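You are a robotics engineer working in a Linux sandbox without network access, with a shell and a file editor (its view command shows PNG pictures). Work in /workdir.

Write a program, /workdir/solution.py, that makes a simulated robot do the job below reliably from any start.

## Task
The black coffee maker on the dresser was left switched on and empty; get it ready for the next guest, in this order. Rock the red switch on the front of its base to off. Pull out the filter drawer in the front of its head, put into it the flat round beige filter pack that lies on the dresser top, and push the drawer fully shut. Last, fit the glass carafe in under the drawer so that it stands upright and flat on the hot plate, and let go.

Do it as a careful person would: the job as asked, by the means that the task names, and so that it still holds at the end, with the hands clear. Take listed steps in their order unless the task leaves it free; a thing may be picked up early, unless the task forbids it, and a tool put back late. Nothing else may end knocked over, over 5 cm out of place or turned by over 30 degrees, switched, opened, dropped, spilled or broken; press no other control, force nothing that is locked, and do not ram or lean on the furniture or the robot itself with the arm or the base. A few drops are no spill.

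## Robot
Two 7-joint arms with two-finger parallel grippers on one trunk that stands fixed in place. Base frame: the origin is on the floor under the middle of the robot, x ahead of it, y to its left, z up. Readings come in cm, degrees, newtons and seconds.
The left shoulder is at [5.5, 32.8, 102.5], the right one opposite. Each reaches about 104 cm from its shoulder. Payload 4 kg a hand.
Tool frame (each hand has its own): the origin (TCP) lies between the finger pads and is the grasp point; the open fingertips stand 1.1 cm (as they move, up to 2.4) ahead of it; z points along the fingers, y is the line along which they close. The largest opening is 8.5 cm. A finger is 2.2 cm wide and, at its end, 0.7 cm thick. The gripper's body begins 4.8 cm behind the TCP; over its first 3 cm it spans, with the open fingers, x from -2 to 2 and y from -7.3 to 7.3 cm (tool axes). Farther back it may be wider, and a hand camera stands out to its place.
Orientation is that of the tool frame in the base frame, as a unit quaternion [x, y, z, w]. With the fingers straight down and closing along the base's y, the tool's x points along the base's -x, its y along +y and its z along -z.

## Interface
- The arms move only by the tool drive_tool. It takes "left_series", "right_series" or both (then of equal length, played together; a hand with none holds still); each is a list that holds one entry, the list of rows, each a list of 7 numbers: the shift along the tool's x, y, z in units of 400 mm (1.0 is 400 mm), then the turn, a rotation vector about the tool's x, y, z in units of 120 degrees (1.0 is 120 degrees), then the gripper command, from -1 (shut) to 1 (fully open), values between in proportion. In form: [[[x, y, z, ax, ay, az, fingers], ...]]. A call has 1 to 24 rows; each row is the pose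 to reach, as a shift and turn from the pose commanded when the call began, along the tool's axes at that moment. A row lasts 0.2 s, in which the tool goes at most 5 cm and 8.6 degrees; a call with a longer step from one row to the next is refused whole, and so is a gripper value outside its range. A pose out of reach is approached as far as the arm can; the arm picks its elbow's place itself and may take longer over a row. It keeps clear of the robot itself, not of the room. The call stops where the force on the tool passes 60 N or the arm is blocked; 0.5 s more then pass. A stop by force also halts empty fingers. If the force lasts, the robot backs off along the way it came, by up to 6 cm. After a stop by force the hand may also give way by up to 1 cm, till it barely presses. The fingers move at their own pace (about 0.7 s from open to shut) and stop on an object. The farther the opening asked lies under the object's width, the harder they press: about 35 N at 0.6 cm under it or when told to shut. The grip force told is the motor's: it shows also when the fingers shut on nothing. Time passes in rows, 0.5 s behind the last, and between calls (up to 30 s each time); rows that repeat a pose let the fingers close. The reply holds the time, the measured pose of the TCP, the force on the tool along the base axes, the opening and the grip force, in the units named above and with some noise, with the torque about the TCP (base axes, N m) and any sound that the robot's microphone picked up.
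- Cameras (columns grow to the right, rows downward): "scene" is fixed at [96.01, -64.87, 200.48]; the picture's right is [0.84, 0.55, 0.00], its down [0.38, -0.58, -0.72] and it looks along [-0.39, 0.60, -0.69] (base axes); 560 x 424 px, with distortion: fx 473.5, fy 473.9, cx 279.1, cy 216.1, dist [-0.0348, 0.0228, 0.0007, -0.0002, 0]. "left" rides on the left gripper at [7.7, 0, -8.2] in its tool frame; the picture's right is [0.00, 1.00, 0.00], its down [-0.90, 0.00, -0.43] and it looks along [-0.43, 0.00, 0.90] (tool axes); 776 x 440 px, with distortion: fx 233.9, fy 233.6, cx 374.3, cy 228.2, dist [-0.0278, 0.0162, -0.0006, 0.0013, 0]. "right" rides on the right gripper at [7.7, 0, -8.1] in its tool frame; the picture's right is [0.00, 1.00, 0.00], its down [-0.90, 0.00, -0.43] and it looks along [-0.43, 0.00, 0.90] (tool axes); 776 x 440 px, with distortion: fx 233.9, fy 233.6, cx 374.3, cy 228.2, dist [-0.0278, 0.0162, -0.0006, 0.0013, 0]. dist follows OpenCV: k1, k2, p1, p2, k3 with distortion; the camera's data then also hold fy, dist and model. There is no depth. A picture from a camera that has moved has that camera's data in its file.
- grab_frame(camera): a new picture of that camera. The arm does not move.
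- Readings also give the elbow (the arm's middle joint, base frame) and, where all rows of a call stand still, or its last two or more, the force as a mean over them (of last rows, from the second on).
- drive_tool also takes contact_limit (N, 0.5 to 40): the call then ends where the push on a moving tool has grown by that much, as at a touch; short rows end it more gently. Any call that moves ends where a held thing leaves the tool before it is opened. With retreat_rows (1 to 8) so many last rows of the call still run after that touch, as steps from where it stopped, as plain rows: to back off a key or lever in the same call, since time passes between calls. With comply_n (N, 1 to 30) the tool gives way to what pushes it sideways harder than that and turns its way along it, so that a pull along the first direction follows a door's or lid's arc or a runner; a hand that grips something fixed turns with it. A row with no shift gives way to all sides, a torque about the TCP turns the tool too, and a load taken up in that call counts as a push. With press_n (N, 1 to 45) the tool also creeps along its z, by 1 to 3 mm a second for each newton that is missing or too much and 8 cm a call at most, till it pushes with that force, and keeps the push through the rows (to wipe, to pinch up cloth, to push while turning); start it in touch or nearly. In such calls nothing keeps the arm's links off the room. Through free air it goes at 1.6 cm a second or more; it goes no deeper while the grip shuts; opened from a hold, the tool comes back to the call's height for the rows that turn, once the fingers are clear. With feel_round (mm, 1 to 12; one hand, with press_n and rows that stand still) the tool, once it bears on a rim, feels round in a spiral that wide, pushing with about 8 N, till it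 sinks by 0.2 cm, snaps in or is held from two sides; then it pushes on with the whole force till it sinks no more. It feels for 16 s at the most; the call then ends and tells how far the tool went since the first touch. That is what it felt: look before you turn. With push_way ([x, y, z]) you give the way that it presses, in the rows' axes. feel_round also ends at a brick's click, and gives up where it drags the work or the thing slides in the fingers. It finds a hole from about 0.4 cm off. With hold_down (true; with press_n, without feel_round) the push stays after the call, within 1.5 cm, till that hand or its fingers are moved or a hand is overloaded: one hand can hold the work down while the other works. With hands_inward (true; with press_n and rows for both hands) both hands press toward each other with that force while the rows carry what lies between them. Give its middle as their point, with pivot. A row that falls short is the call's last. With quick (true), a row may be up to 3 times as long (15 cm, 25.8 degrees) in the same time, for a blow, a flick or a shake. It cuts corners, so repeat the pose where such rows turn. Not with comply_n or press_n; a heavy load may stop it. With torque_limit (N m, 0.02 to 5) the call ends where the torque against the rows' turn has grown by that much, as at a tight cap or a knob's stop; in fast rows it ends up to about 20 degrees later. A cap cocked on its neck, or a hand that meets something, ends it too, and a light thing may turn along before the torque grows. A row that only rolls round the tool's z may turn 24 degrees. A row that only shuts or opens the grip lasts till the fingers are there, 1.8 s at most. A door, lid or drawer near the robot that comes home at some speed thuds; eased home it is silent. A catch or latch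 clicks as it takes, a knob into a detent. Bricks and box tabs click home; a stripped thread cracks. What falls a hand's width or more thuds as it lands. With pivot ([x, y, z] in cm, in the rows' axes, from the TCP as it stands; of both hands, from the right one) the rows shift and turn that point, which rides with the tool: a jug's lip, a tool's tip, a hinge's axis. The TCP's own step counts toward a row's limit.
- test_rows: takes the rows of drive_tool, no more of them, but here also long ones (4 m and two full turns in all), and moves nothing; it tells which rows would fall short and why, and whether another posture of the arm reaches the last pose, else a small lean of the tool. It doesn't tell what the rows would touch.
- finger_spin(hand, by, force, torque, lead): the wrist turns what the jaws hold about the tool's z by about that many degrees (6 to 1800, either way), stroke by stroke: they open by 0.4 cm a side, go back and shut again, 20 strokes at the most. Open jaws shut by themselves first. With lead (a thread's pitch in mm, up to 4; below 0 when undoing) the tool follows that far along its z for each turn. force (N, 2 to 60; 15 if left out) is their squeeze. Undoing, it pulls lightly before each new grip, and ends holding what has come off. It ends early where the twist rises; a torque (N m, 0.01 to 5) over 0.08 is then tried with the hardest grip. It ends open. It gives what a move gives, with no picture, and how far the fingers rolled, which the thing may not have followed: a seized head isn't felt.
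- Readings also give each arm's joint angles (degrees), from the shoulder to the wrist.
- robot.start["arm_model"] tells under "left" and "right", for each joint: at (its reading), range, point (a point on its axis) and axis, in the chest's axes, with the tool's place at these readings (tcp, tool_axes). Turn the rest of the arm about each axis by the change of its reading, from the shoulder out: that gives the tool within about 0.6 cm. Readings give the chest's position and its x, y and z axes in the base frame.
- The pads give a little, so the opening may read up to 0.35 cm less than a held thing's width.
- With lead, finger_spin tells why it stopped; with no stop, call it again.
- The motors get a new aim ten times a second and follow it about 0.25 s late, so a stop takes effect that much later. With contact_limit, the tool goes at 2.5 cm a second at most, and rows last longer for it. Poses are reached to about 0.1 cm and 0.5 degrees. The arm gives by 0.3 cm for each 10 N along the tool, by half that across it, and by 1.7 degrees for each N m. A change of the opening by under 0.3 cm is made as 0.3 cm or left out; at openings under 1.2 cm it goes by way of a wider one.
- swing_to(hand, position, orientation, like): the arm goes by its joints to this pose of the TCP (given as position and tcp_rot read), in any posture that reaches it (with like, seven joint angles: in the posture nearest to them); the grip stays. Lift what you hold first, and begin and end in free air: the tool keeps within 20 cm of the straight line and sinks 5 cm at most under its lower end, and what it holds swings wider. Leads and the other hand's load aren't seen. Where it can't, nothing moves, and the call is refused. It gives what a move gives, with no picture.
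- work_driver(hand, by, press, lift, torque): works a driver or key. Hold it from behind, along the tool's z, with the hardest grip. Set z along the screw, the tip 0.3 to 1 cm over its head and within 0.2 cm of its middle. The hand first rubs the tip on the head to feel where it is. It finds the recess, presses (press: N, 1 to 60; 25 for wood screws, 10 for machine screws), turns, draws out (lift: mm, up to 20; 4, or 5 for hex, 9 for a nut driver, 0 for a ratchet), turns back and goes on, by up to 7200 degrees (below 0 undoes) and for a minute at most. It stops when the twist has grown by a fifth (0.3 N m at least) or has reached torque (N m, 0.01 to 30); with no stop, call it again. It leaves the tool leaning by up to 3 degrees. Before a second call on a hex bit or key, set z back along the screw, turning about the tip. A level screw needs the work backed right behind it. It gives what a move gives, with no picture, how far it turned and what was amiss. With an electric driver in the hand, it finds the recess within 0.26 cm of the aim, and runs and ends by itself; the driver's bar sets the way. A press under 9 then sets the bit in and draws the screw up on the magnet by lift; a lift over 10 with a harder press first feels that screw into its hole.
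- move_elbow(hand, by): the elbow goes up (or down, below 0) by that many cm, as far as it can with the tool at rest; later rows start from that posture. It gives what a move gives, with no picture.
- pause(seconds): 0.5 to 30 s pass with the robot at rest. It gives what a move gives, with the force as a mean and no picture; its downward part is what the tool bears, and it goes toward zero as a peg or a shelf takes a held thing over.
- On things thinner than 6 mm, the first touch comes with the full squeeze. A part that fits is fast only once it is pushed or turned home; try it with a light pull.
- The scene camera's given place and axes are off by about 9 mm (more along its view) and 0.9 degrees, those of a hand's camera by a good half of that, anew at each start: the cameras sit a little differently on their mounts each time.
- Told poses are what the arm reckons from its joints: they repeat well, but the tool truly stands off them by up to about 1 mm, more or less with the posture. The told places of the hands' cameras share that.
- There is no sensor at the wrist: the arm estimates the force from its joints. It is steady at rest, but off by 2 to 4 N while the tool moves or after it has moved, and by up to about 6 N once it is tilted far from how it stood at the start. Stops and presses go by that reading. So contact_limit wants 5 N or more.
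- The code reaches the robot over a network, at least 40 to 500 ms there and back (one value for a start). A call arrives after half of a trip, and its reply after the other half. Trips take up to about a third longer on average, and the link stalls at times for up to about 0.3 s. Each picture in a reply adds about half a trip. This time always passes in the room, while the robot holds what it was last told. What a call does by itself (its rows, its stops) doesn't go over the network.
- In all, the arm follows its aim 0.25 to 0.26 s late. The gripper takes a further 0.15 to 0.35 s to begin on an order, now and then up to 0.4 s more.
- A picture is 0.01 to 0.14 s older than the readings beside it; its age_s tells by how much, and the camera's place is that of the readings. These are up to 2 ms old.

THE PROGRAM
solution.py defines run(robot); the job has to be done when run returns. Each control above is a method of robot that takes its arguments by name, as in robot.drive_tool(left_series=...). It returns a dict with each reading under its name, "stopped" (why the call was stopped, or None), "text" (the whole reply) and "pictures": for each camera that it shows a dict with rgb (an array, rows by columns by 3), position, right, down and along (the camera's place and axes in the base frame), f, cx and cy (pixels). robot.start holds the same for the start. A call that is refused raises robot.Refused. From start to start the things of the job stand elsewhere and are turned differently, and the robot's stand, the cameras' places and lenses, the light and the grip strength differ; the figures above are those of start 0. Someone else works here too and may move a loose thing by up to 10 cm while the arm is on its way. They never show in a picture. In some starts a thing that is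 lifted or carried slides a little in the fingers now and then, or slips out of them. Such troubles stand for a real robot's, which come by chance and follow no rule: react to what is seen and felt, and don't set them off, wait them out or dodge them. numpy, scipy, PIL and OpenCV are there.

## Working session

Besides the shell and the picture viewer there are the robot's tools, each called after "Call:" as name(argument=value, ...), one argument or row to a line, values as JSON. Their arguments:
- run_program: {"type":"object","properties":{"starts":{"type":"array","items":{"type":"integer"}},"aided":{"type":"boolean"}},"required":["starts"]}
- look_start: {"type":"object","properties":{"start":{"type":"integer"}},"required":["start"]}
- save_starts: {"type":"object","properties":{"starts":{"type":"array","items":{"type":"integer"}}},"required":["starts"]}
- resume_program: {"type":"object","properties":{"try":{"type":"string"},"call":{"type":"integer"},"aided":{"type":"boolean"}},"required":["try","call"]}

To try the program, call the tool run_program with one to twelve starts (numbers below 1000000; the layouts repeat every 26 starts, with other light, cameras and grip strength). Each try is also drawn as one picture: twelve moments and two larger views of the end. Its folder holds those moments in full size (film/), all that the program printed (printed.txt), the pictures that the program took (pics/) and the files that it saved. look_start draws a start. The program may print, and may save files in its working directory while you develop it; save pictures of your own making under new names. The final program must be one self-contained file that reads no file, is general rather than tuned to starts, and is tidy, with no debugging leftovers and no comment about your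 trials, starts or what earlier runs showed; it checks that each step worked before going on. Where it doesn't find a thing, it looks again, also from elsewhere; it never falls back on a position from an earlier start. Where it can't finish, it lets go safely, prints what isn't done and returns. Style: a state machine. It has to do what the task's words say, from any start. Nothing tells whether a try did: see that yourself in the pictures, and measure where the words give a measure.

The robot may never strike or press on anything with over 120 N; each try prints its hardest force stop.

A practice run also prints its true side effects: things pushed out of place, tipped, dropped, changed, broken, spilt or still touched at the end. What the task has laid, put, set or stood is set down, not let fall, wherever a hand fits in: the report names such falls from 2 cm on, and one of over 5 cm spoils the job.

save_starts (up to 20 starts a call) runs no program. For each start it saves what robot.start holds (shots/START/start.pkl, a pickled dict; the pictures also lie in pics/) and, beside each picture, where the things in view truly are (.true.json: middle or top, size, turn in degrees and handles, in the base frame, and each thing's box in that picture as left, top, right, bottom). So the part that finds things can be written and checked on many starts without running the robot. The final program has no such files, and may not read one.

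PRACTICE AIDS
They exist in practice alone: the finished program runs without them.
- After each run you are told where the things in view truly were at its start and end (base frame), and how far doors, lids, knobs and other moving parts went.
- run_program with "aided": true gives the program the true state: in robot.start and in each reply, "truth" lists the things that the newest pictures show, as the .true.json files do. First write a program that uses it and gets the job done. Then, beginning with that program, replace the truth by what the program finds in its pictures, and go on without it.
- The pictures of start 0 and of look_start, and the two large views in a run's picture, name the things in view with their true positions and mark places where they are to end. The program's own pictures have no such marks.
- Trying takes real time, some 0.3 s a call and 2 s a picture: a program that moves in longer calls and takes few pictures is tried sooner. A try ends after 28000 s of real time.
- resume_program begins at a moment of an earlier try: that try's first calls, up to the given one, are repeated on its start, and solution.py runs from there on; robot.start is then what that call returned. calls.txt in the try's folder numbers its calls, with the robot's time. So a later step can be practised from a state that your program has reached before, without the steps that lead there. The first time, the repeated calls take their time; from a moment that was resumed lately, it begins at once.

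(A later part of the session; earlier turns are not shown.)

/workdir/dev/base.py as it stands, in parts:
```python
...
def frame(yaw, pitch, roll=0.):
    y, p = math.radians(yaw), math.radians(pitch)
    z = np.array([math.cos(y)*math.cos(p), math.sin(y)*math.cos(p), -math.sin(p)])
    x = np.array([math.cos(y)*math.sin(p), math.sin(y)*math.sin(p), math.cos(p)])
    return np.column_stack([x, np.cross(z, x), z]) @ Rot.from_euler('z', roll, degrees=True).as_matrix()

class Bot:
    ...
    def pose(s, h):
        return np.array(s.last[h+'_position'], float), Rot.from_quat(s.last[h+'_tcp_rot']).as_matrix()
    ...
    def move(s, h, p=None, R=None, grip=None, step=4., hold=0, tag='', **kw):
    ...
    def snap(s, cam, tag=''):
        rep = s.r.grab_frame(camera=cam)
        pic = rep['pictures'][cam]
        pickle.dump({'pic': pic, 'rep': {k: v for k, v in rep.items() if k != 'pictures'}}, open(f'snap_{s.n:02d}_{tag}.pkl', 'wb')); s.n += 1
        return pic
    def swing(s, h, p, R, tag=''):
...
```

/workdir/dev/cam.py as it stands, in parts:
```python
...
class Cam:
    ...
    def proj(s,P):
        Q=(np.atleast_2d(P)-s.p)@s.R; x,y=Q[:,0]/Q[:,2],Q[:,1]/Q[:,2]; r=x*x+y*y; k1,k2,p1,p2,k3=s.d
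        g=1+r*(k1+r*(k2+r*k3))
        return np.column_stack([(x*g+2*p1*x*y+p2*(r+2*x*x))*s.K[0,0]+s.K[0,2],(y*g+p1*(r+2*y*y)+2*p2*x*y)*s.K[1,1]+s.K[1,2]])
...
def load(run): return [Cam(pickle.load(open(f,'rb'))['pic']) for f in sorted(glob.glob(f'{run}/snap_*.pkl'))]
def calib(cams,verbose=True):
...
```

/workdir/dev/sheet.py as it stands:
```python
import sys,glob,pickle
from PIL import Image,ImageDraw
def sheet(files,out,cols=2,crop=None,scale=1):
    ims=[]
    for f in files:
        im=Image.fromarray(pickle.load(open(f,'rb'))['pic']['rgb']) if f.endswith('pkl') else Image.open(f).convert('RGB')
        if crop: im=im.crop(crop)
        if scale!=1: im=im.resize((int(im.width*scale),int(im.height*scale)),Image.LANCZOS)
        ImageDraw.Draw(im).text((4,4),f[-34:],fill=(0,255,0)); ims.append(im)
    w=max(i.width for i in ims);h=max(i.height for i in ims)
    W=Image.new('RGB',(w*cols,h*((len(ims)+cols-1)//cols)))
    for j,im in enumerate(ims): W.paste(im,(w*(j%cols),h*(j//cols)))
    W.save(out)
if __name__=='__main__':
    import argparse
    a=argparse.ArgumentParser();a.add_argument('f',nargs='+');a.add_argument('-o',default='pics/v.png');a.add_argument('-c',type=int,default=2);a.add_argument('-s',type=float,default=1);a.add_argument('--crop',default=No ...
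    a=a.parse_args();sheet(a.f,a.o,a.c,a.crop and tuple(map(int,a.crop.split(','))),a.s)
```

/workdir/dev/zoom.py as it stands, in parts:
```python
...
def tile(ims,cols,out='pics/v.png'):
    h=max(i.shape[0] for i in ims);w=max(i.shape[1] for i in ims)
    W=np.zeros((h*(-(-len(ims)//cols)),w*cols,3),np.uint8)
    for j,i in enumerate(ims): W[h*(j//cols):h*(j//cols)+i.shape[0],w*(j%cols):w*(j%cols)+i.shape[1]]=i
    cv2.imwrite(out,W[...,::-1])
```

View /workdir/pics/v.png

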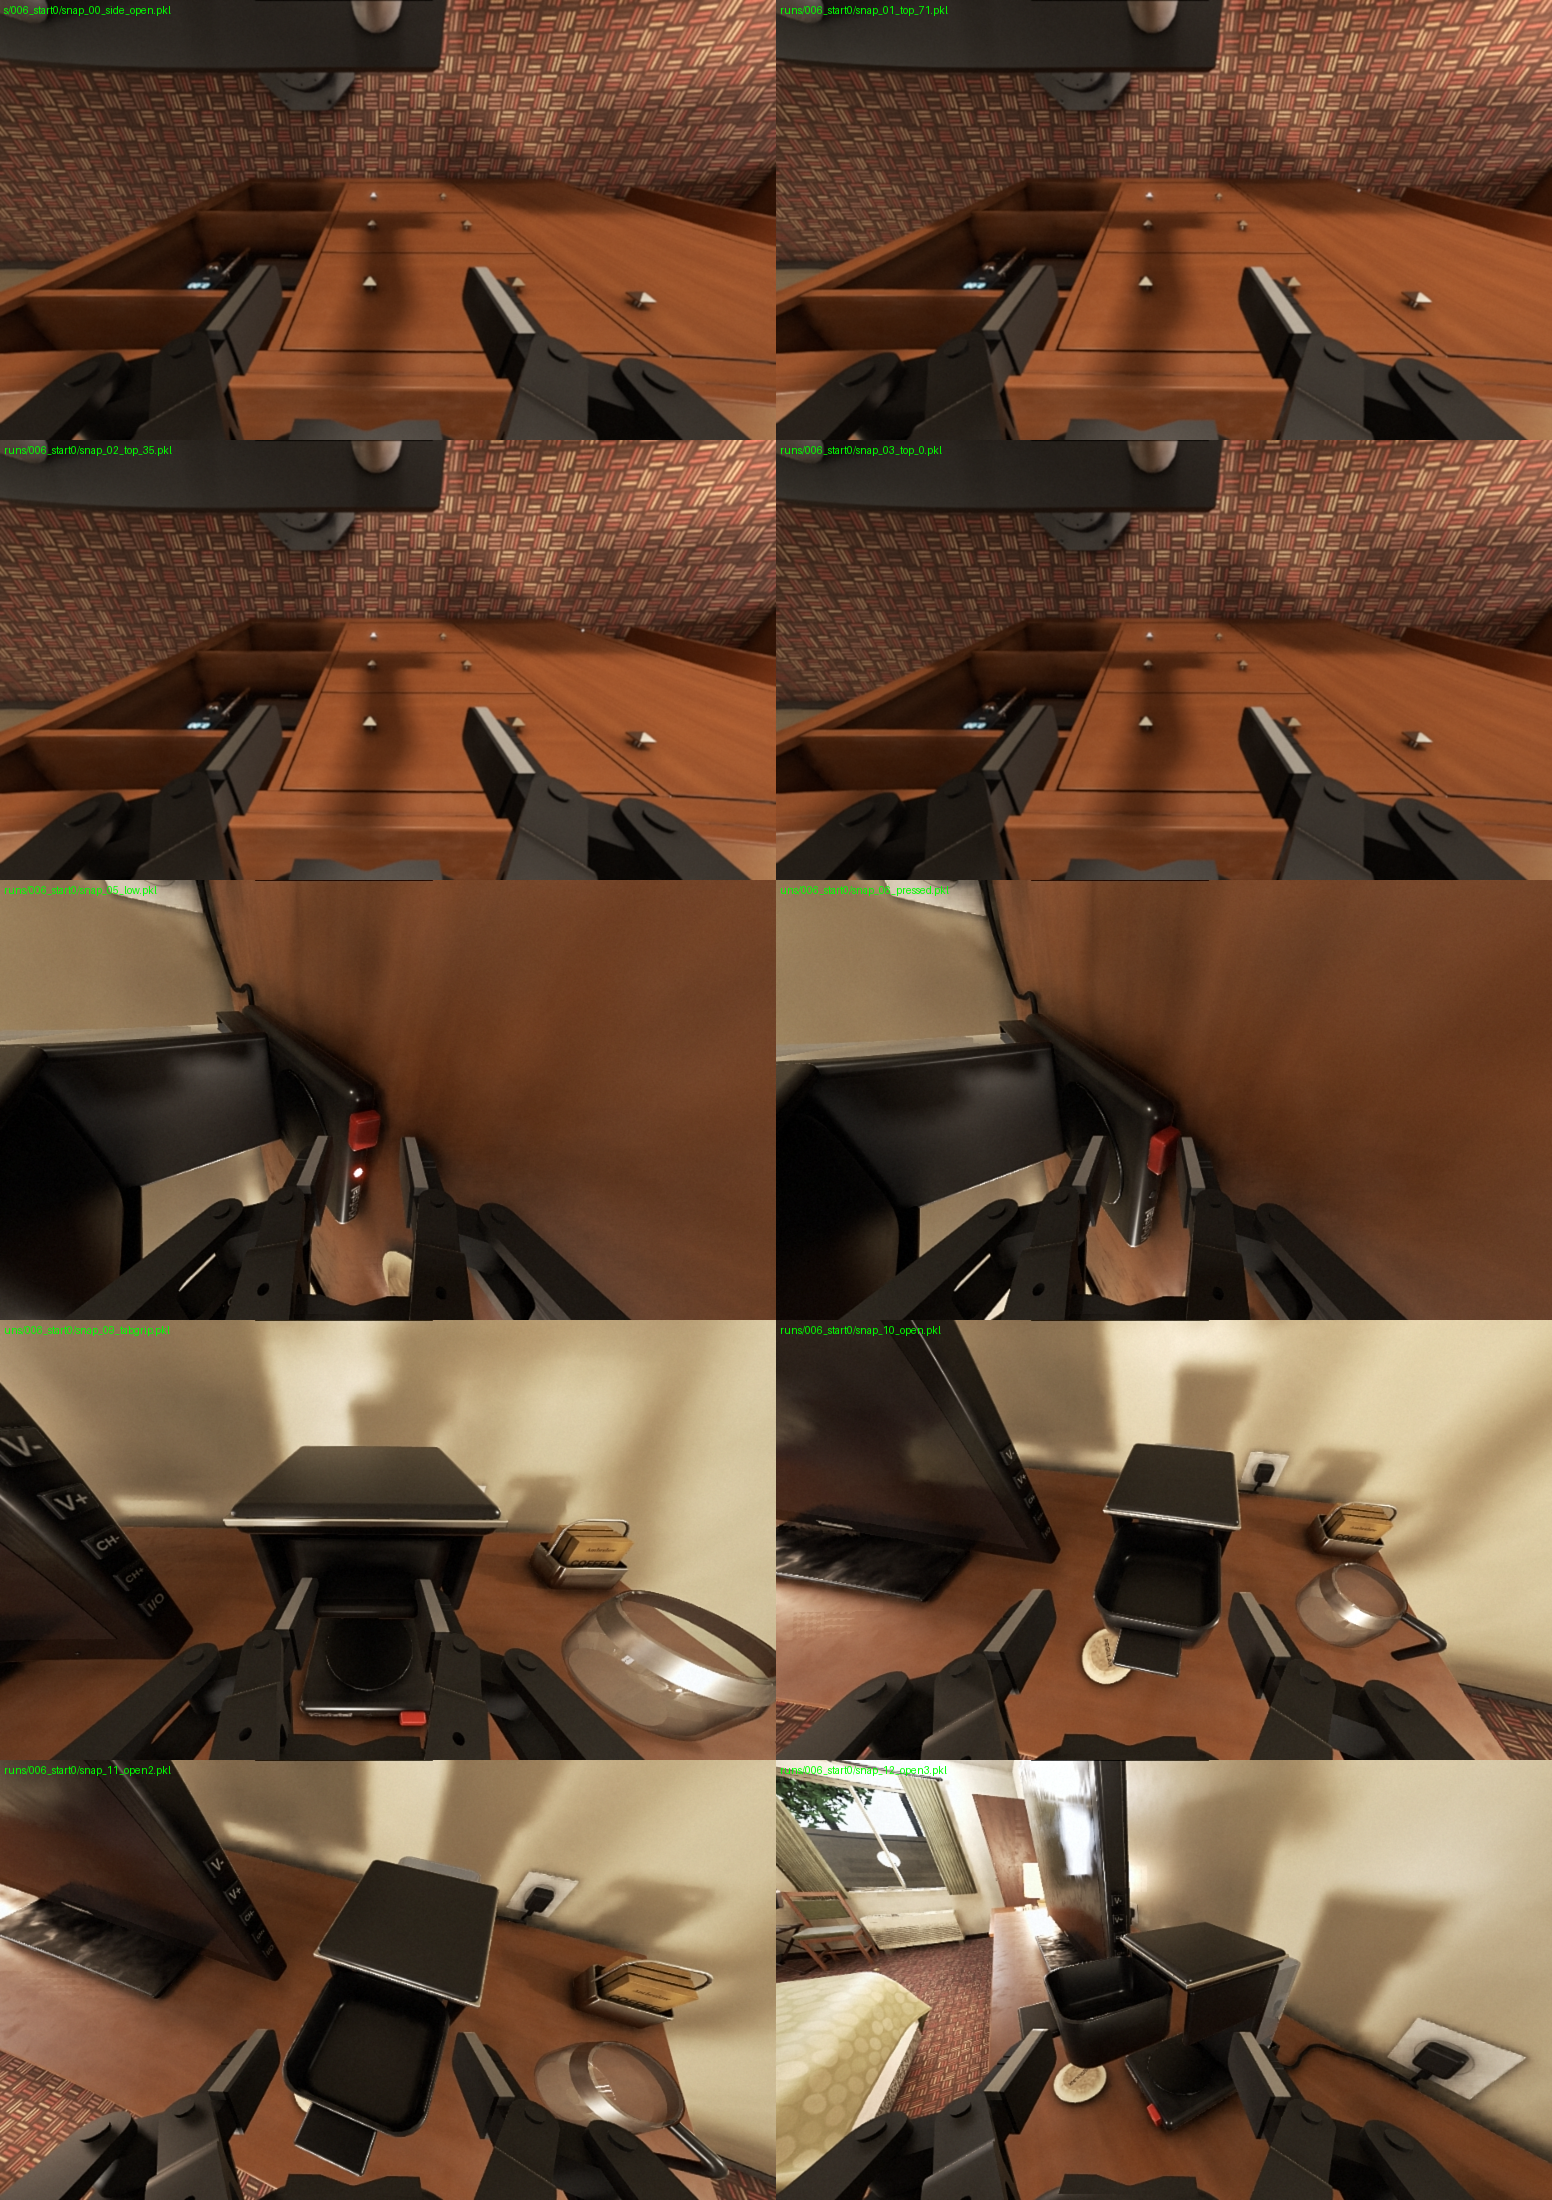

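```bash
cd /workdir; cat > dev/tr.py <<'E'
import sys,glob,pickle
for f in sorted(glob.glob(sys.argv[1]+'/snap_*.pkl')):
    r=pickle.load(open(f,'rb'))['rep']; d={t['name']:t for t in r.get('truth',[])}
    g=lambda n,*k:[d[n].get(x) for x in k] if n in d else None
    print(f.split('/')[-1][5:-4],'sw',g('coffee maker switch','pivot','now'),'plate',g('coffee maker hot plate','top','yaw'),'dr',g('coffee maker filter drawer','now'),'pack',g('regular coffee filter pack','centre','tilt'),'car',g('coffee carafe','centre','yaw','tilt'))
E
python3 dev/tr.py runs/006_start0 | tail -9; grep "stopped in row" runs/006_start0/printed.txt | tail -1;  head -8 runs/006_start0/printed.txt | cut -c1-200
```

```text
04_pre sw [[76.4, -2.5, 116.2], 12.0] plate [[82.8, 1.5, 117.5], -90.0] dr [0.0] pack [[69.1, 7.7, 115.7], 0] car [[79.6, -25.9, 119.9], 51.0, 0]
05_low sw [[76.4, -2.5, 116.2], 12.0] plate [[82.8, 1.5, 117.5], -90.0] dr [0.0] pack [[69.1, 7.7, 115.7], 0] car [[79.6, -25.9, 119.9], 51.0, 0]
06_pressed sw [[77.0, -2.6, 116.2], -12.0] plate [[83.3, 1.5, 117.5], -89.0] dr [0.0] pack [[69.1, 7.7, 115.7], 0] car [[79.6, -25.9, 119.9], 51.0, 0]
07_after sw [[77.0, -2.6, 116.2], -12.0] plate [[83.3, 1.5, 117.5], -89.0] dr [0.0] pack [[69.1, 7.7, 115.7], 0] car [[79.6, -25.9, 119.9], 51.0, 0]
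08_tab sw [[77.0, -2.6, 116.2], -12.0] plate [[83.3, 1.5, 117.5], -89.0] dr [0.0] pack [[69.1, 7.7, 115.7], 0] car [[79.6, -25.9, 119.9], 51.0, 0]
09_tabgrip sw [[76.9, -2.6, 116.2], -12.0] plate [[83.3, 1.5, 117.5], -89.0] dr [0.0] pack [[69.1, 7.7, 115.7], 0] car [[79.6, -25.9, 119.9], 51.0, 0]
10_open sw [[76.0, -2.6, 116.2], -12.0] plate [[82.4, 1.4, 117.5], -90.0] dr [10.0] pack [[69.1, 7.7, 115.7], 0] car [[79.6, -25.9, 119.9], 51.0, 0]
11_open2 sw [[76.0, -2.6, 116.2], -12.0] plate [[82.4, 1.4, 117.5], -90.0] dr [10.0] pack [[69.1, 7.7, 115.7], 0] car [[79.6, -25.9, 119.9], 51.0, 0]
12_open3 sw [[76.0, -2.6, 116.2], -12.0] plate [[82.4, 1.4, 117.5], -90.0] dr [10.0] pack [[69.1, 7.7, 115.7], 0] car [[79.6, -25.9, 119.9], 51.0, 0]
    | stopped in row 9 (right hand): the force on the tool changed by as much as was asked; the commanded pose now lies on the row's line, as far along as the tool got
 right t 1.4 [32.99, -33.02, 125.0] F [1.0, -0.6, -0.1] gap 8.51 0.0 q [-102.0, -18.2, -65.0, 70.5, -18.4, 115.9, -150.2] stop None []
    | right joints allow a turn about the tool's z of: [30.0, -350.0]
 left t 2.9 [33.02, 32.94, 124.96] F [1.6, -2.6, -1.1] gap 8.51 0.0 q [-96.8, -14.4, -67.5, 70.6, -14.6, 114.1, -156.1] stop None []
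    | left joints allow a turn about the tool's z of: [350.0, -30.0]
like [  13.  -11.  -17.  111.  105.   30. -111.]
 right t 10.2 [56.04, -19.96, 137.99] F [-0.3, -4.1, -0.6] gap 8.51 0.1 q [11.1, -10.9, -17.9, 110.9, 105.7, 29.8, -111.7] stop None []
refused [ 58.  20.  61. 106.  52. -98. -67.] it found no way there; nothing moved
refused [167. -91.  32. 105. 104.  39. -21.] it found no way there; nothing moved
```

```bash
cd /workdir; cat > dev/e3.py <<'E'
def tipl(g): return 1.1+5.7*(math.sqrt(1-(.643-(8.5-g)/11.4)**2)-.766)
def G(g): return 2*g/8.5-1
def truth(b,cam='scene'):
    r=b.r.grab_frame(camera=cam); return {t['name']:t for t in r['truth']}
def run(robot):
    b = Bot(robot)
    T={t['name']:t for t in robot.start['truth']}
    O=np.array(T['coffee maker hot plate']['top'])-[0,0,2.5]
    b.move('right',[33,-33,125]); b.move('left',[33,33,125])
    b.swing('right',[62,-20,142],frame(30,0))
    b.swing('left',[52,12,140],frame(-40,0))
    b.move('left',[60,-8,138],frame(-70,-15))
    b.snap('left','side_open')
    b.move('right',grip=G(7.1),hold=3); b.move('right',R=frame(30,0,90))
    b.snap('left','top_71')
    b.move('right',grip=G(3.5),hold=3)
    b.snap('left','top_35')
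    b.move('left',[52,12,140],frame(-40,0))
    b.swing('right',[45,-30,140],frame(0,20))
    h='left'
    # switch by downward strokes
    R=frame(-10,40,-90); dn=R[:,1]*np.sign(-R[2,1])
    tip=lambda P:np.array(P)+O-R[:,2]*2.3-dn*1.75
    b.move(h,grip=G(3.5),hold=3)
    b.swing(h,tip([-13,-4,8]),R)
    b.move(h,tip([-8.2,-4,1.6]),R)
    for k in range(6):
        b.move(h,tip([-7.7+.12*k,-4,1.5]),R,step=.3)
        r=b.move(h,tip([-7.2+.12*k,-4,.7]),R,step=.15,hold=1,tag='stroke')
        b.snap(h,'stroke')
        if 'click' in r['text']: break
    b.move(h,tip([-13,-4,6]),R)
    b.move(h,grip=G(7),hold=2)
    R=frame(0,10)
    b.swing(h,O+[-14,0,18],R)
    b.move(h,O+[-7.9,0,17.5],R)
    b.move(h,grip=-1,hold=2)
    p,_=b.pose(h)
    b.move(h,p+[-1,0,0],R,step=.2,hold=2,tag='pull')
    b.move(h,p+[-10,0,0],R,step=.8,hold=2,tag='pull')
    b.move(h,grip=1,hold=2)
    b.move(h,O+[-24,0,18],R)
    b.snap(h,'pulled')
    P=np.array(T['regular coffee filter pack']['centre']);P[2]=115
    R=frame(0,35)
    low=lambda P,R,g=7.1:np.array(P)-R[:,2]*tipl(g)+R[:,0]*1.1
    b.swing(h,low(P+[-10,0,8],R),R)
    b.move(h,low(P+[-3,0,2.5],R),R)
    b.snap(h,'pack')
    b.move(h,low(P+[.2,0,.2],R),R,step=.7)
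    b.move(h,grip=G(6.7),hold=3)
    b.snap(h,'packgrip')
    b.move(h,low(P+[-12,0,4],R),R)
    b.move(h,low(O+[-22,3,23],R),R)
    R=frame(0,38)
    b.move(h,low(O+[-10,0,22],R),R)
    b.snap(h,'above')
    for k in range(12):
        r=b.move(h,low(O+[-10,0,18.5-.3*k],R),R,step=.3,hold=2,contact_limit=6,tag='down %.1f'%(3.8-.3*k))
        if r['stopped'] or r[h+'_wrist_force'][2]>3.5:break
    b.snap(h,'in')
    b.move(h,grip=G(7.6),hold=3)
    b.snap(h,'rel')
    b.move(h,low(O+[-12,0,23],R),R)
    b.snap(h,'out')
E
cat dev/kin.py dev/base.py dev/e3.py > solution.py
```

```text
(no output)
```

Call:
run_program(
  starts=[0],
  aided=true,
)

```text
start 0: the program ran to its end; ended at 177 s after 63 calls; force stops 1, the hardest at 72 N; side effects: coffee pack was dropped, not set down; regular coffee filter pack was let fall 17 cm into its place; picture: runs/007_start0/film.png
truly, at the start (base frame, cm): coffee maker switch middle [76.2, -2.5, 116.3], turned to 12.0 degrees (shut -12.0, open 12.0); coffee maker filter drawer middle [82.1, 1.5, 131.1], slid to 0.0 (shut 0.0, open 10.0); regular coffee filter pack middle [69.1, 7.7, 115.7], turned -153.0 degrees; coffee carafe middle [79.6, -25.9, 119.9], turned 51.0 degrees; coffee maker hot plate top [82.8, 1.5, 117.5], turned -90.0 degrees; top dresser drawer middle [72.3, 46.3, 90.7], slid to 0.0 (shut 0.0, open 35.2)
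truly, at the end (base frame, cm): coffee maker switch middle [76.7, -5.5, 116.3], turned to 12.0 degrees (shut -12.0, open 12.0); coffee maker filter drawer middle [81.7, -0.6, 131.1], slid to 0.26 (shut 0.0, open 10.0); regular coffee filter pack middle [71.3, 0.7, 115.7], turned -42.0 degrees; brewer basket top [82.3, -0.5, 129.7], turned -80.0 degrees; coffee carafe middle [79.6, -25.9, 119.9], turned 51.0 degrees; coffee maker hot plate top [82.6, -0.4, 117.5], turned -80.0 degrees; coffee maker middle [86.7, 0.3, 125.8], turned -80.0 degrees; television volume up key middle [81.4, 19.6, 135.0], slid to -0.0 (shut 0.0, open 0.2); television volume down key middle [81.4, 19.6, 138.0], slid to -0.0 (shut 0.0, open 0.2); television channel down key middle [81.4, 19.6, 132.0], slid to -0.0 (shut 0.0, open 0.2); television channel up key middle [81.4, 19.6, 129.0], slid to -0.0 (shut 0.0, open 0.2); television power key middle [81.4, 19.6, 126.0], slid to -0.0 (shut 0.0, open 0.2); coffee maker water tank middle [92.9, 1.6, 125.2], turned -80.0 degrees; coffee maker cord middle [107.8, -9.2, 115.6]; boxed coffee portion middle [96.3, -31.0, 119.4], turned -90.0 degrees; boxed coffee portion middle [98.0, -31.0, 119.4], turned -90.0 degrees
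truly, parts that move: coffee maker switch turns from -12 (shut) to 12 (open) degrees: 12 at the start, 12 to 12 on the way, 12 at the end; coffee maker filter drawer slides from 0 (shut) to 100 (open) mm: 0 at the start, 0 to 52.6 on the way, 2.6 at the end; top dresser drawer slides from 0 (shut) to 352 (open) mm: 0 at the start, 0 to 0 on the way, 0 at the end; television volume down key slides from 0 (shut) to 2 (open) mm: -0 at the start, -0 to -0 on the way, -0 at the end; television volume up key slides from 0 (shut) to 2 (open) mm: -0 at the start, -0 to -0 on the way, -0 at the end; television channel down key slides from 0 (shut) to 2 (open) mm: -0 at the start, -0 to -0 on the way, -0 at the end; television channel up key slides from 0 (shut) to 2 (open) mm: -0 at the start, -0 to -0 on the way, -0 at the end; television power key slides from 0 (shut) to 2 (open) mm: -0 at the start, -0 to -0 on the way, -0 at the end
.1 q [42.9, 7.9, -0.2, 85.0, 46.2, 51.5, -61.1] stop None []
    | stops so far: 14, the hardest at 72 N
 left t 154.5 [65.39, 7.65, 119.31] F [-0.2, 0.1, 2.9] gap 8.51 0.1 q [34.6, 15.9, -2.2, 84.8, 48.2, 41.2, -62.9] stop None []
    | stops so far: 14, the hardest at 72 N
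 left t 156.6 [68.59, 7.66, 117.05] F [0.7, 0.1, 1.6] gap 8.51 0.1 q [33.4, 20.2, -1.0, 82.9, 49.0, 38.1, -63.6] stop None []
    | stops so far: 14, the hardest at 72 N
 left t 158.5 [68.58, 7.66, 117.07] F [0.5, 0.2, 1.8] gap 7.2 21.0 q [33.4, 20.2, -1.0, 82.9, 49.0, 38.1, -63.6] stop None []
    | stops so far: 14, the hardest at 72 N
 left t 160.5 [56.43, 7.73, 120.78] F [1.6, 0.7, 0.2] gap 7.2 21.1 q [42.1, 6.4, -3.4, 94.3, 52.5, 47.7, -70.8] stop None []
    | stops so far: 14, the hardest at 72 N
 left t 162.3 [60.08, 4.41, 139.74] F [0.8, -0.9, 0.7] gap 7.2 20.1 q [41.8, 18.1, -5.4, 43.4, 39.0, 77.0, -40.2] stop None []
    | stops so far: 14, the hardest at 72 N
 left t 164.0 [68.54, 2.48, 139.1] F [0.5, 0.2, 0.7] gap 7.07 13.7 q [38.7, 40.9, -4.8, 1.1, 34.8, 91.7, -25.0] stop None []
    | left hand out of reach, approached as far as the arm can: row 3 (row 3: joint 4 at its end (1 is at the shoulder); short by 0.7 cm and 0.0 degrees)
    | stops so far: 14, the hardest at 72 N
down 3.8 left t 169.0 [72.18, 1.43, 135.29] F [1.0, 0.7, 1.3] gap 7.07 14.6 q [37.0, 44.3, 1.7, 2.3, 26.8, 87.7, -25.7] stop None []
    | stops so far: 14, the hardest at 72 N
down 3.5 left t 170.5 [72.16, 1.54, 135.02] F [1.9, -0.5, 0.3] gap 7.07 14.1 q [36.8, 43.9, 1.4, 3.2, 26.6, 87.5, -26.0] stop None []
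    | stops so far: 14, the hardest at 72 N
down 3.2 left t 171.8 [72.29, 1.54, 134.93] F [1.5, -0.5, 2.7] gap 7.07 13.8 q [36.7, 44.4, 1.5, 2.3, 26.4, 87.8, -25.8] stop None []
    | stops so far: 14, the hardest at 72 N
down 2.9 left t 173.2 [72.19, 1.51, 134.35] F [-0.4, 0.7, 3.7] gap 7.07 14.0 q [37.4, 41.3, 5.7, 10.2, 23.1, 83.8, -27.4] stop None []
    | stops so far: 14, the hardest at 72 N
 left t 175.4 [72.2, 1.51, 134.33] F [0.5, 2.0, 1.9] gap 7.65 0.2 q [37.5, 41.2, 5.7, 10.5, 23.1, 83.6, -27.5] stop None []
    | heard: thud
    | stops so far: 14, the hardest at 72 N
 left t 177.1 [71.75, 1.54, 135.43] F [0.5, -0.6, 0.8] gap 7.65 0.1 q [37.4, 43.9, 8.5, 2.2, 20.3, 88.5, -25.9] stop None []
    | left hand out of reach, approached as far as the arm can: row 1 (row 1: joint 4 at its end (1 is at the shoulder); short by 1.8 cm and 0.0 degrees)
    | stops so far: 14, the hardest at 72 N
```

```bash
cd /workdir; grep -v "stops so far" runs/007_start0/printed.txt | head -30 | cut -c1-190; python3 dev/sheet.py runs/007_start0/snap_0[0-3]*.pkl
```

```text
 right t 1.4 [33.0, -32.97, 125.02] F [1.6, -0.8, 0.0] gap 8.51 0.0 q [-102.0, -18.2, -65.0, 70.5, -18.4, 115.9, -150.2] stop None []
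 left t 2.9 [32.98, 32.96, 125.05] F [0.9, -2.7, -1.3] gap 8.51 0.0 q [-96.8, -14.4, -67.4, 70.4, -14.6, 114.3, -156.1] stop None []
like [-81.  -5. -69.  96.  81. -43. -84.]
 right t 12.1 [62.0, -19.99, 141.97] F [-0.4, -2.3, -3.0] gap 8.51 0.1 q [-72.4, -3.3, -62.3, 95.7, 82.4, -40.6, -83.8] stop None []
like [ -0. -12.  -2. 109.  81. -39. -80.]
 left t 20.9 [52.02, 12.0, 139.96] F [0.7, 0.3, 1.4] gap 8.51 0.1 q [-1.3, -12.2, -3.1, 108.7, 81.1, -38.6, -79.4] stop None []
 left t 22.8 [59.81, -8.13, 138.05] F [0.2, 0.1, 1.7] gap 8.51 0.1 q [10.2, 23.3, -9.0, 88.0, 61.8, -61.3, -55.2] stop None []
 right t 25.0 [62.0, -19.98, 141.97] F [-1.0, -4.4, -2.4] gap 7.12 0.0 q [-72.4, -3.3, -62.2, 95.7, 82.4, -40.6, -83.8] stop None []
 right t 28.1 [61.99, -19.98, 141.99] F [-1.2, -3.7, -3.6] gap 7.12 0.0 q [-69.0, -3.0, -59.4, 96.1, 81.6, -40.1, -172.7] stop None []
 right t 30.4 [61.99, -19.98, 141.98] F [-1.2, -3.9, -3.3] gap 3.52 0.1 q [-69.0, -3.0, -59.4, 96.2, 81.6, -40.1, -172.5] stop None []
 left t 33.4 [52.16, 11.91, 140.09] F [1.3, -0.7, 2.1] gap 8.51 0.1 q [0.5, -11.8, -1.4, 108.3, 81.6, -39.1, -79.3] stop None []
like [ 47. -29.  10.  98.  49.  54. -44.]
 right t 40.9 [44.99, -29.98, 139.98] F [0.7, -2.7, -1.4] gap 3.52 0.1 q [43.9, -28.5, 8.8, 97.7, 46.7, 52.6, -42.2] stop None []
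 left t 43.8 [52.07, 11.99, 140.04] F [0.3, 0.4, 1.2] gap 3.47 0.1 q [0.5, -12.1, -1.5, 108.6, 81.4, -38.5, -79.2] stop None []
like [  44.   28.   13.   51.   16.   56. -119.]
 left t 50.1 [68.71, -0.91, 131.66] F [-4.6, 12.1, 50.2] gap 4.13 22.4 q [46.3, 24.4, 15.6, 51.6, 18.7, 53.6, -120.7] stop None []
 left t 51.2 [69.19, -1.32, 132.29] F [1.7, -6.2, 8.2] gap 3.28 3.7 q [47.7, 23.8, 17.1, 53.5, 20.1, 50.0, -122.3] stop stopped in row 2 (left hand): the force on the tool passed its limit a
    | stopped in row 2 (left hand): the force on the tool passed its limit at 72 N (the readings are from after the stop); the commanded pose is now the measured one
 left t 57.7 [71.34, -0.82, 132.06] F [0.8, -0.9, 4.3] gap 3.52 2.0 q [46.0, 24.3, 17.6, 55.6, 19.1, 44.1, -121.4] stop stopped in row 24 (left hand): the arm was blocked (hand on something 
    | stopped in row 24 (left hand): the arm was blocked (hand on something outside); the commanded pose is now the measured one
stroke left t 63.7 [71.68, -0.92, 132.03] F [-0.4, 0.5, 2.9] gap 3.47 0.9 q [46.3, 24.4, 18.2, 56.1, 19.2, 42.7, -121.9] stop stopped in row 24 (left hand): the arm was blocked (hand on some
    | stopped in row 24 (left hand): the arm was blocked (hand on something outside); the commanded pose is now the measured one
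 left t 70.5 [72.28, -1.11, 131.96] F [1.2, -1.1, 6.2] gap 3.55 1.7 q [46.5, 24.7, 19.0, 57.0, 19.2, 40.3, -121.7] stop stopped in row 24 (left hand): the arm was blocked (hand on something 
    | stopped in row 24 (left hand): the arm was blocked (hand on something outside); the commanded pose is now the measured one
stroke left t 76.5 [72.41, -1.18, 131.95] F [1.2, 0.6, 3.3] gap 3.52 2.1 q [46.4, 24.8, 19.2, 56.8, 18.5, 40.3, -121.5] stop stopped in row 24 (left hand): the arm was blocked (hand on somet
    | stopped in row 24 (left hand): the arm was blocked (hand on something outside); the commanded pose is now the measured one
 left t 83.3 [72.66, -1.24, 131.9] F [0.9, -0.8, 4.3] gap 3.55 1.5 q [47.2, 24.9, 20.5, 57.8, 18.9, 38.5, -122.1] stop stopped in row 24 (left hand): the arm was blocked (hand on something o
    | stopped in row 24 (left hand): the arm was blocked (hand on something outside); the commanded pose is now the measured one
stroke left t 89.3 [72.66, -1.23, 131.93] F [0.9, 1.2, 2.8] gap 3.55 1.2 q [46.6, 24.9, 20.0, 57.2, 17.6, 39.0, -120.9] stop stopped in row 24 (left hand): the arm was blocked (hand on somet
    | stopped in row 24 (left hand): the arm was blocked (hand on something outside); the commanded pose is now the measured one
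```

View /workdir/pics/v.png

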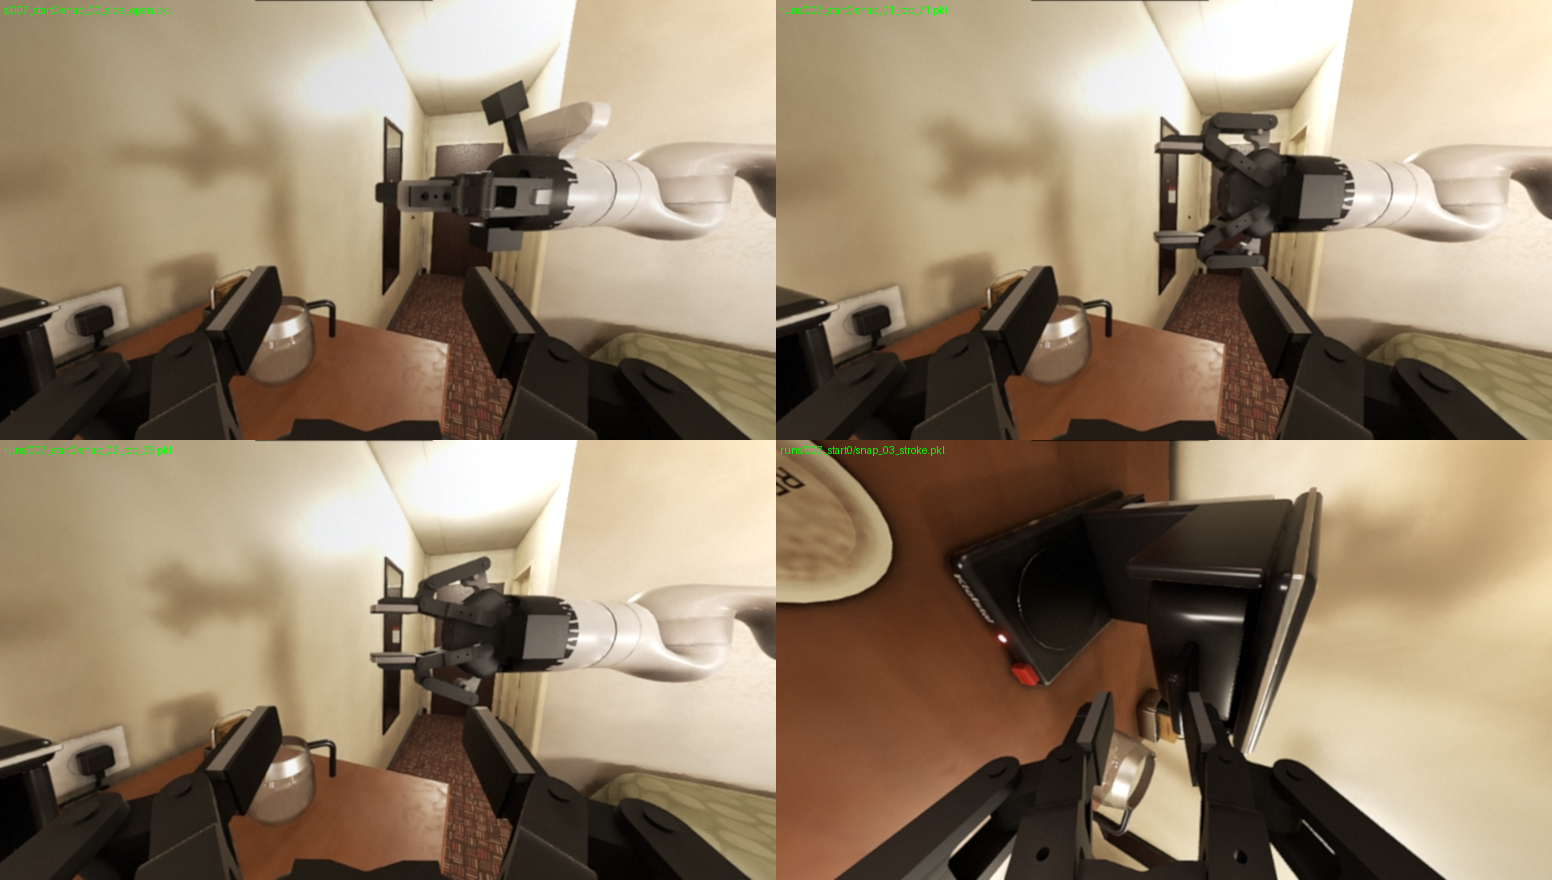

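```bash
cd /workdir; cat > dev/t4.py <<'E'
import sys; sys.path.insert(0,'dev')
from cam import *; from zoom import *
fs=sorted(glob.glob('runs/007_start0/snap_*.pkl'))
cams=load('runs/007_start0'); f=calib(cams[3:],False); print(f)
ims=[]
def ortho(k,pl,off,box,s):
    d=pickle.load(open(fs[k],'rb')); c=Cam(d['pic'],f); p=np.array(d['rep']['right_position']);R=Rot.from_quat(d['rep']['right_tcp_rot']).as_matrix()
    z0,z1,a0,a1=box
    Z,A=np.meshgrid(np.arange(z0,z1,-1/s),np.arange(a0,a1,-1/s))
    other=1-pl; side=np.sign((c.p-p)@R[:,other])
    P=p+Z.reshape(-1,1)*R[:,2]+A.reshape(-1,1)*R[:,pl]+side*off*R[:,other]
    uv=c.proj(P).reshape(*Z.shape,2).astype(np.float32)
    im=cv2.remap(c.rgb,uv[...,0],uv[...,1],cv2.INTER_CUBIC); im=(255*(im/255.)**.6).astype(np.uint8)
    for z in range(int(z1),int(z0)+1):
        for a in range(int(a1),int(a0)+1): cv2.circle(im,(int((z0-z)*s),int((a0-a)*s)),2 if z%5==0 and a%5==0 else 1,(0,255,0) if z and a else (255,0,0),-1)
    return im
tile([ortho(0,0,1.5,(3,-25,12,-8),28),ortho(1,1,1.2,(3,-11,8,-8),40),ortho(2,1,1.2,(3,-11,8,-8),40),ortho(2,1,6,(3,-16,8,-8),36)],2)
E
python3 dev/t4.py
```

```text
[ 1.46379994e-01  1.67928757e-01  1.43599631e+00 -1.61657046e-03
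 -9.09350025e-03  2.27494599e-04]Traceback (most recent call last):
  File "/workdir/dev/t4.py", line 17, in <module>
    tile([ortho(0,0,1.5,(3,-25,12,-8),28),ortho(1,1,1.2,(3,-11,8,-8),40),ortho(2,1,1.2,(3,-11,8,-8),40),ortho(2,1,6,(3,-16,8,-8),36)],2)
          ~~~~~^^^^^^^^^^^^^^^^^^^^^^^^^^
  File "/workdir/dev/t4.py", line 7, in ortho
    d=pickle.load(open(fs[k],'rb')); c=Cam(d['pic'],f); p=np.array(d['rep']['right_position']);R=Rot.from_quat(d['rep']['right_tcp_rot']).as_matrix()
                                                                   ~~~~~~~~^^^^^^^^^^^^^^^^^^
KeyError: 'right_position'
```

View /workdir/pics/v.png

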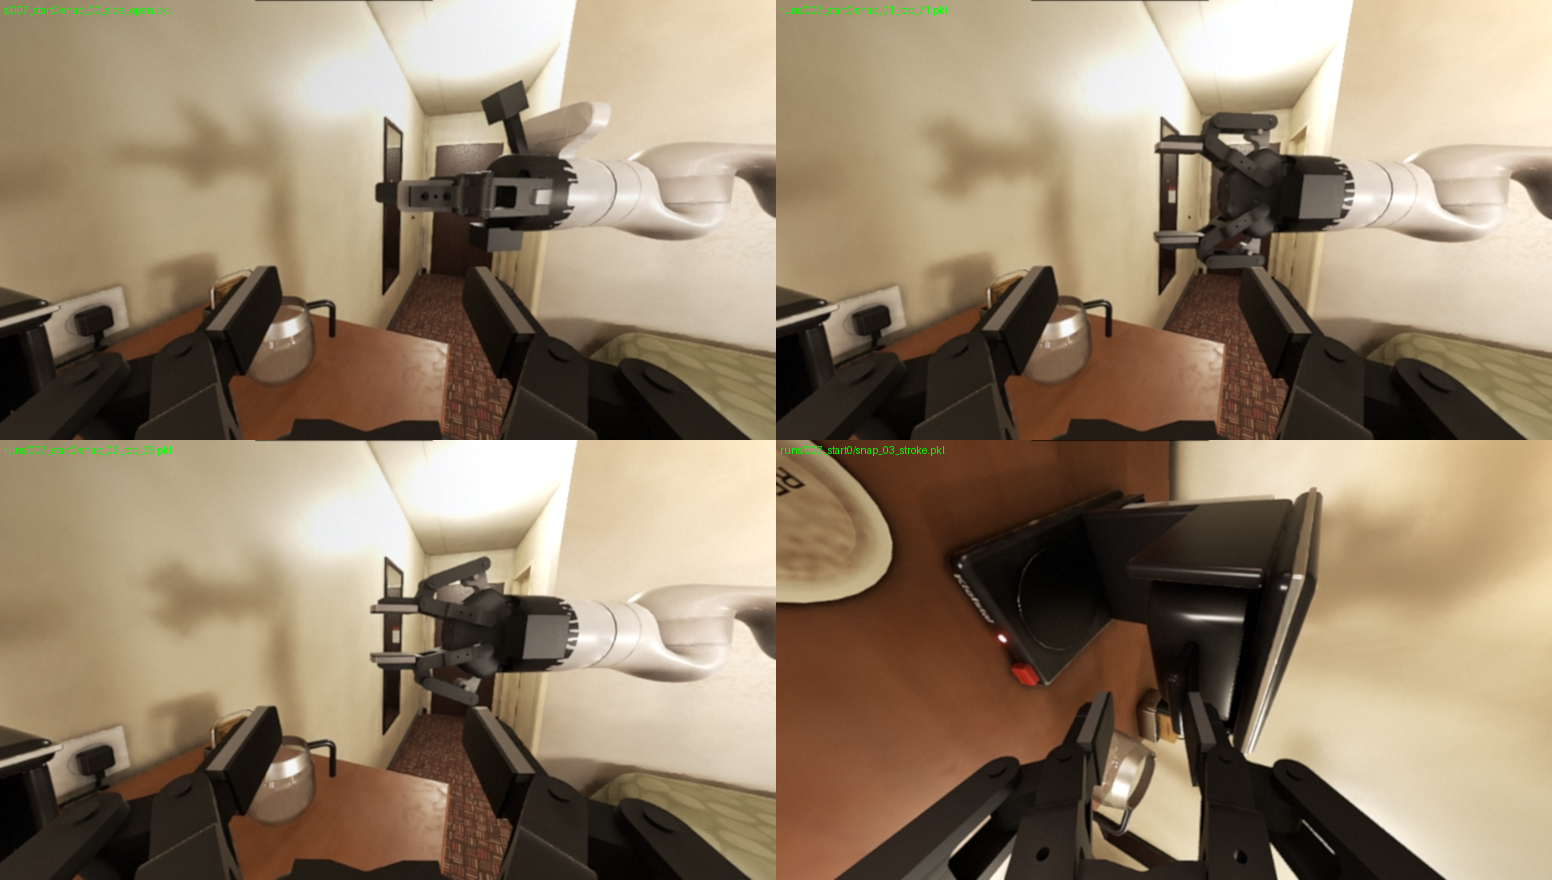

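```bash
cd /workdir; python3 - <<'E'
import re
s=open('dev/t4.py').read()
s=s.replace("p=np.array(d['rep']['right_position']);R=Rot.from_quat(d['rep']['right_tcp_rot']).as_matrix()","p=np.array([62,-20,142.]);R=frame(30,0,90 if k else 0)").replace("from cam import *;","from base import frame; from cam import *;").replace("f=calib(cams[3:],False); print(f)","f=np.array([.15,.17,.3,0,-.005,0])")
open('dev/t4.py','w').write(s)
import pickle
r=pickle.load(open('runs/007_start0/snap_00_side_open.pkl','rb'))['rep'];print({k:v for k,v in r.items() if k!='truth'})
E
python3 dev/t4.py && echo ok
```

```text
{'stopped': None, 'text': 'taken', 'taken': ''}
ok
```

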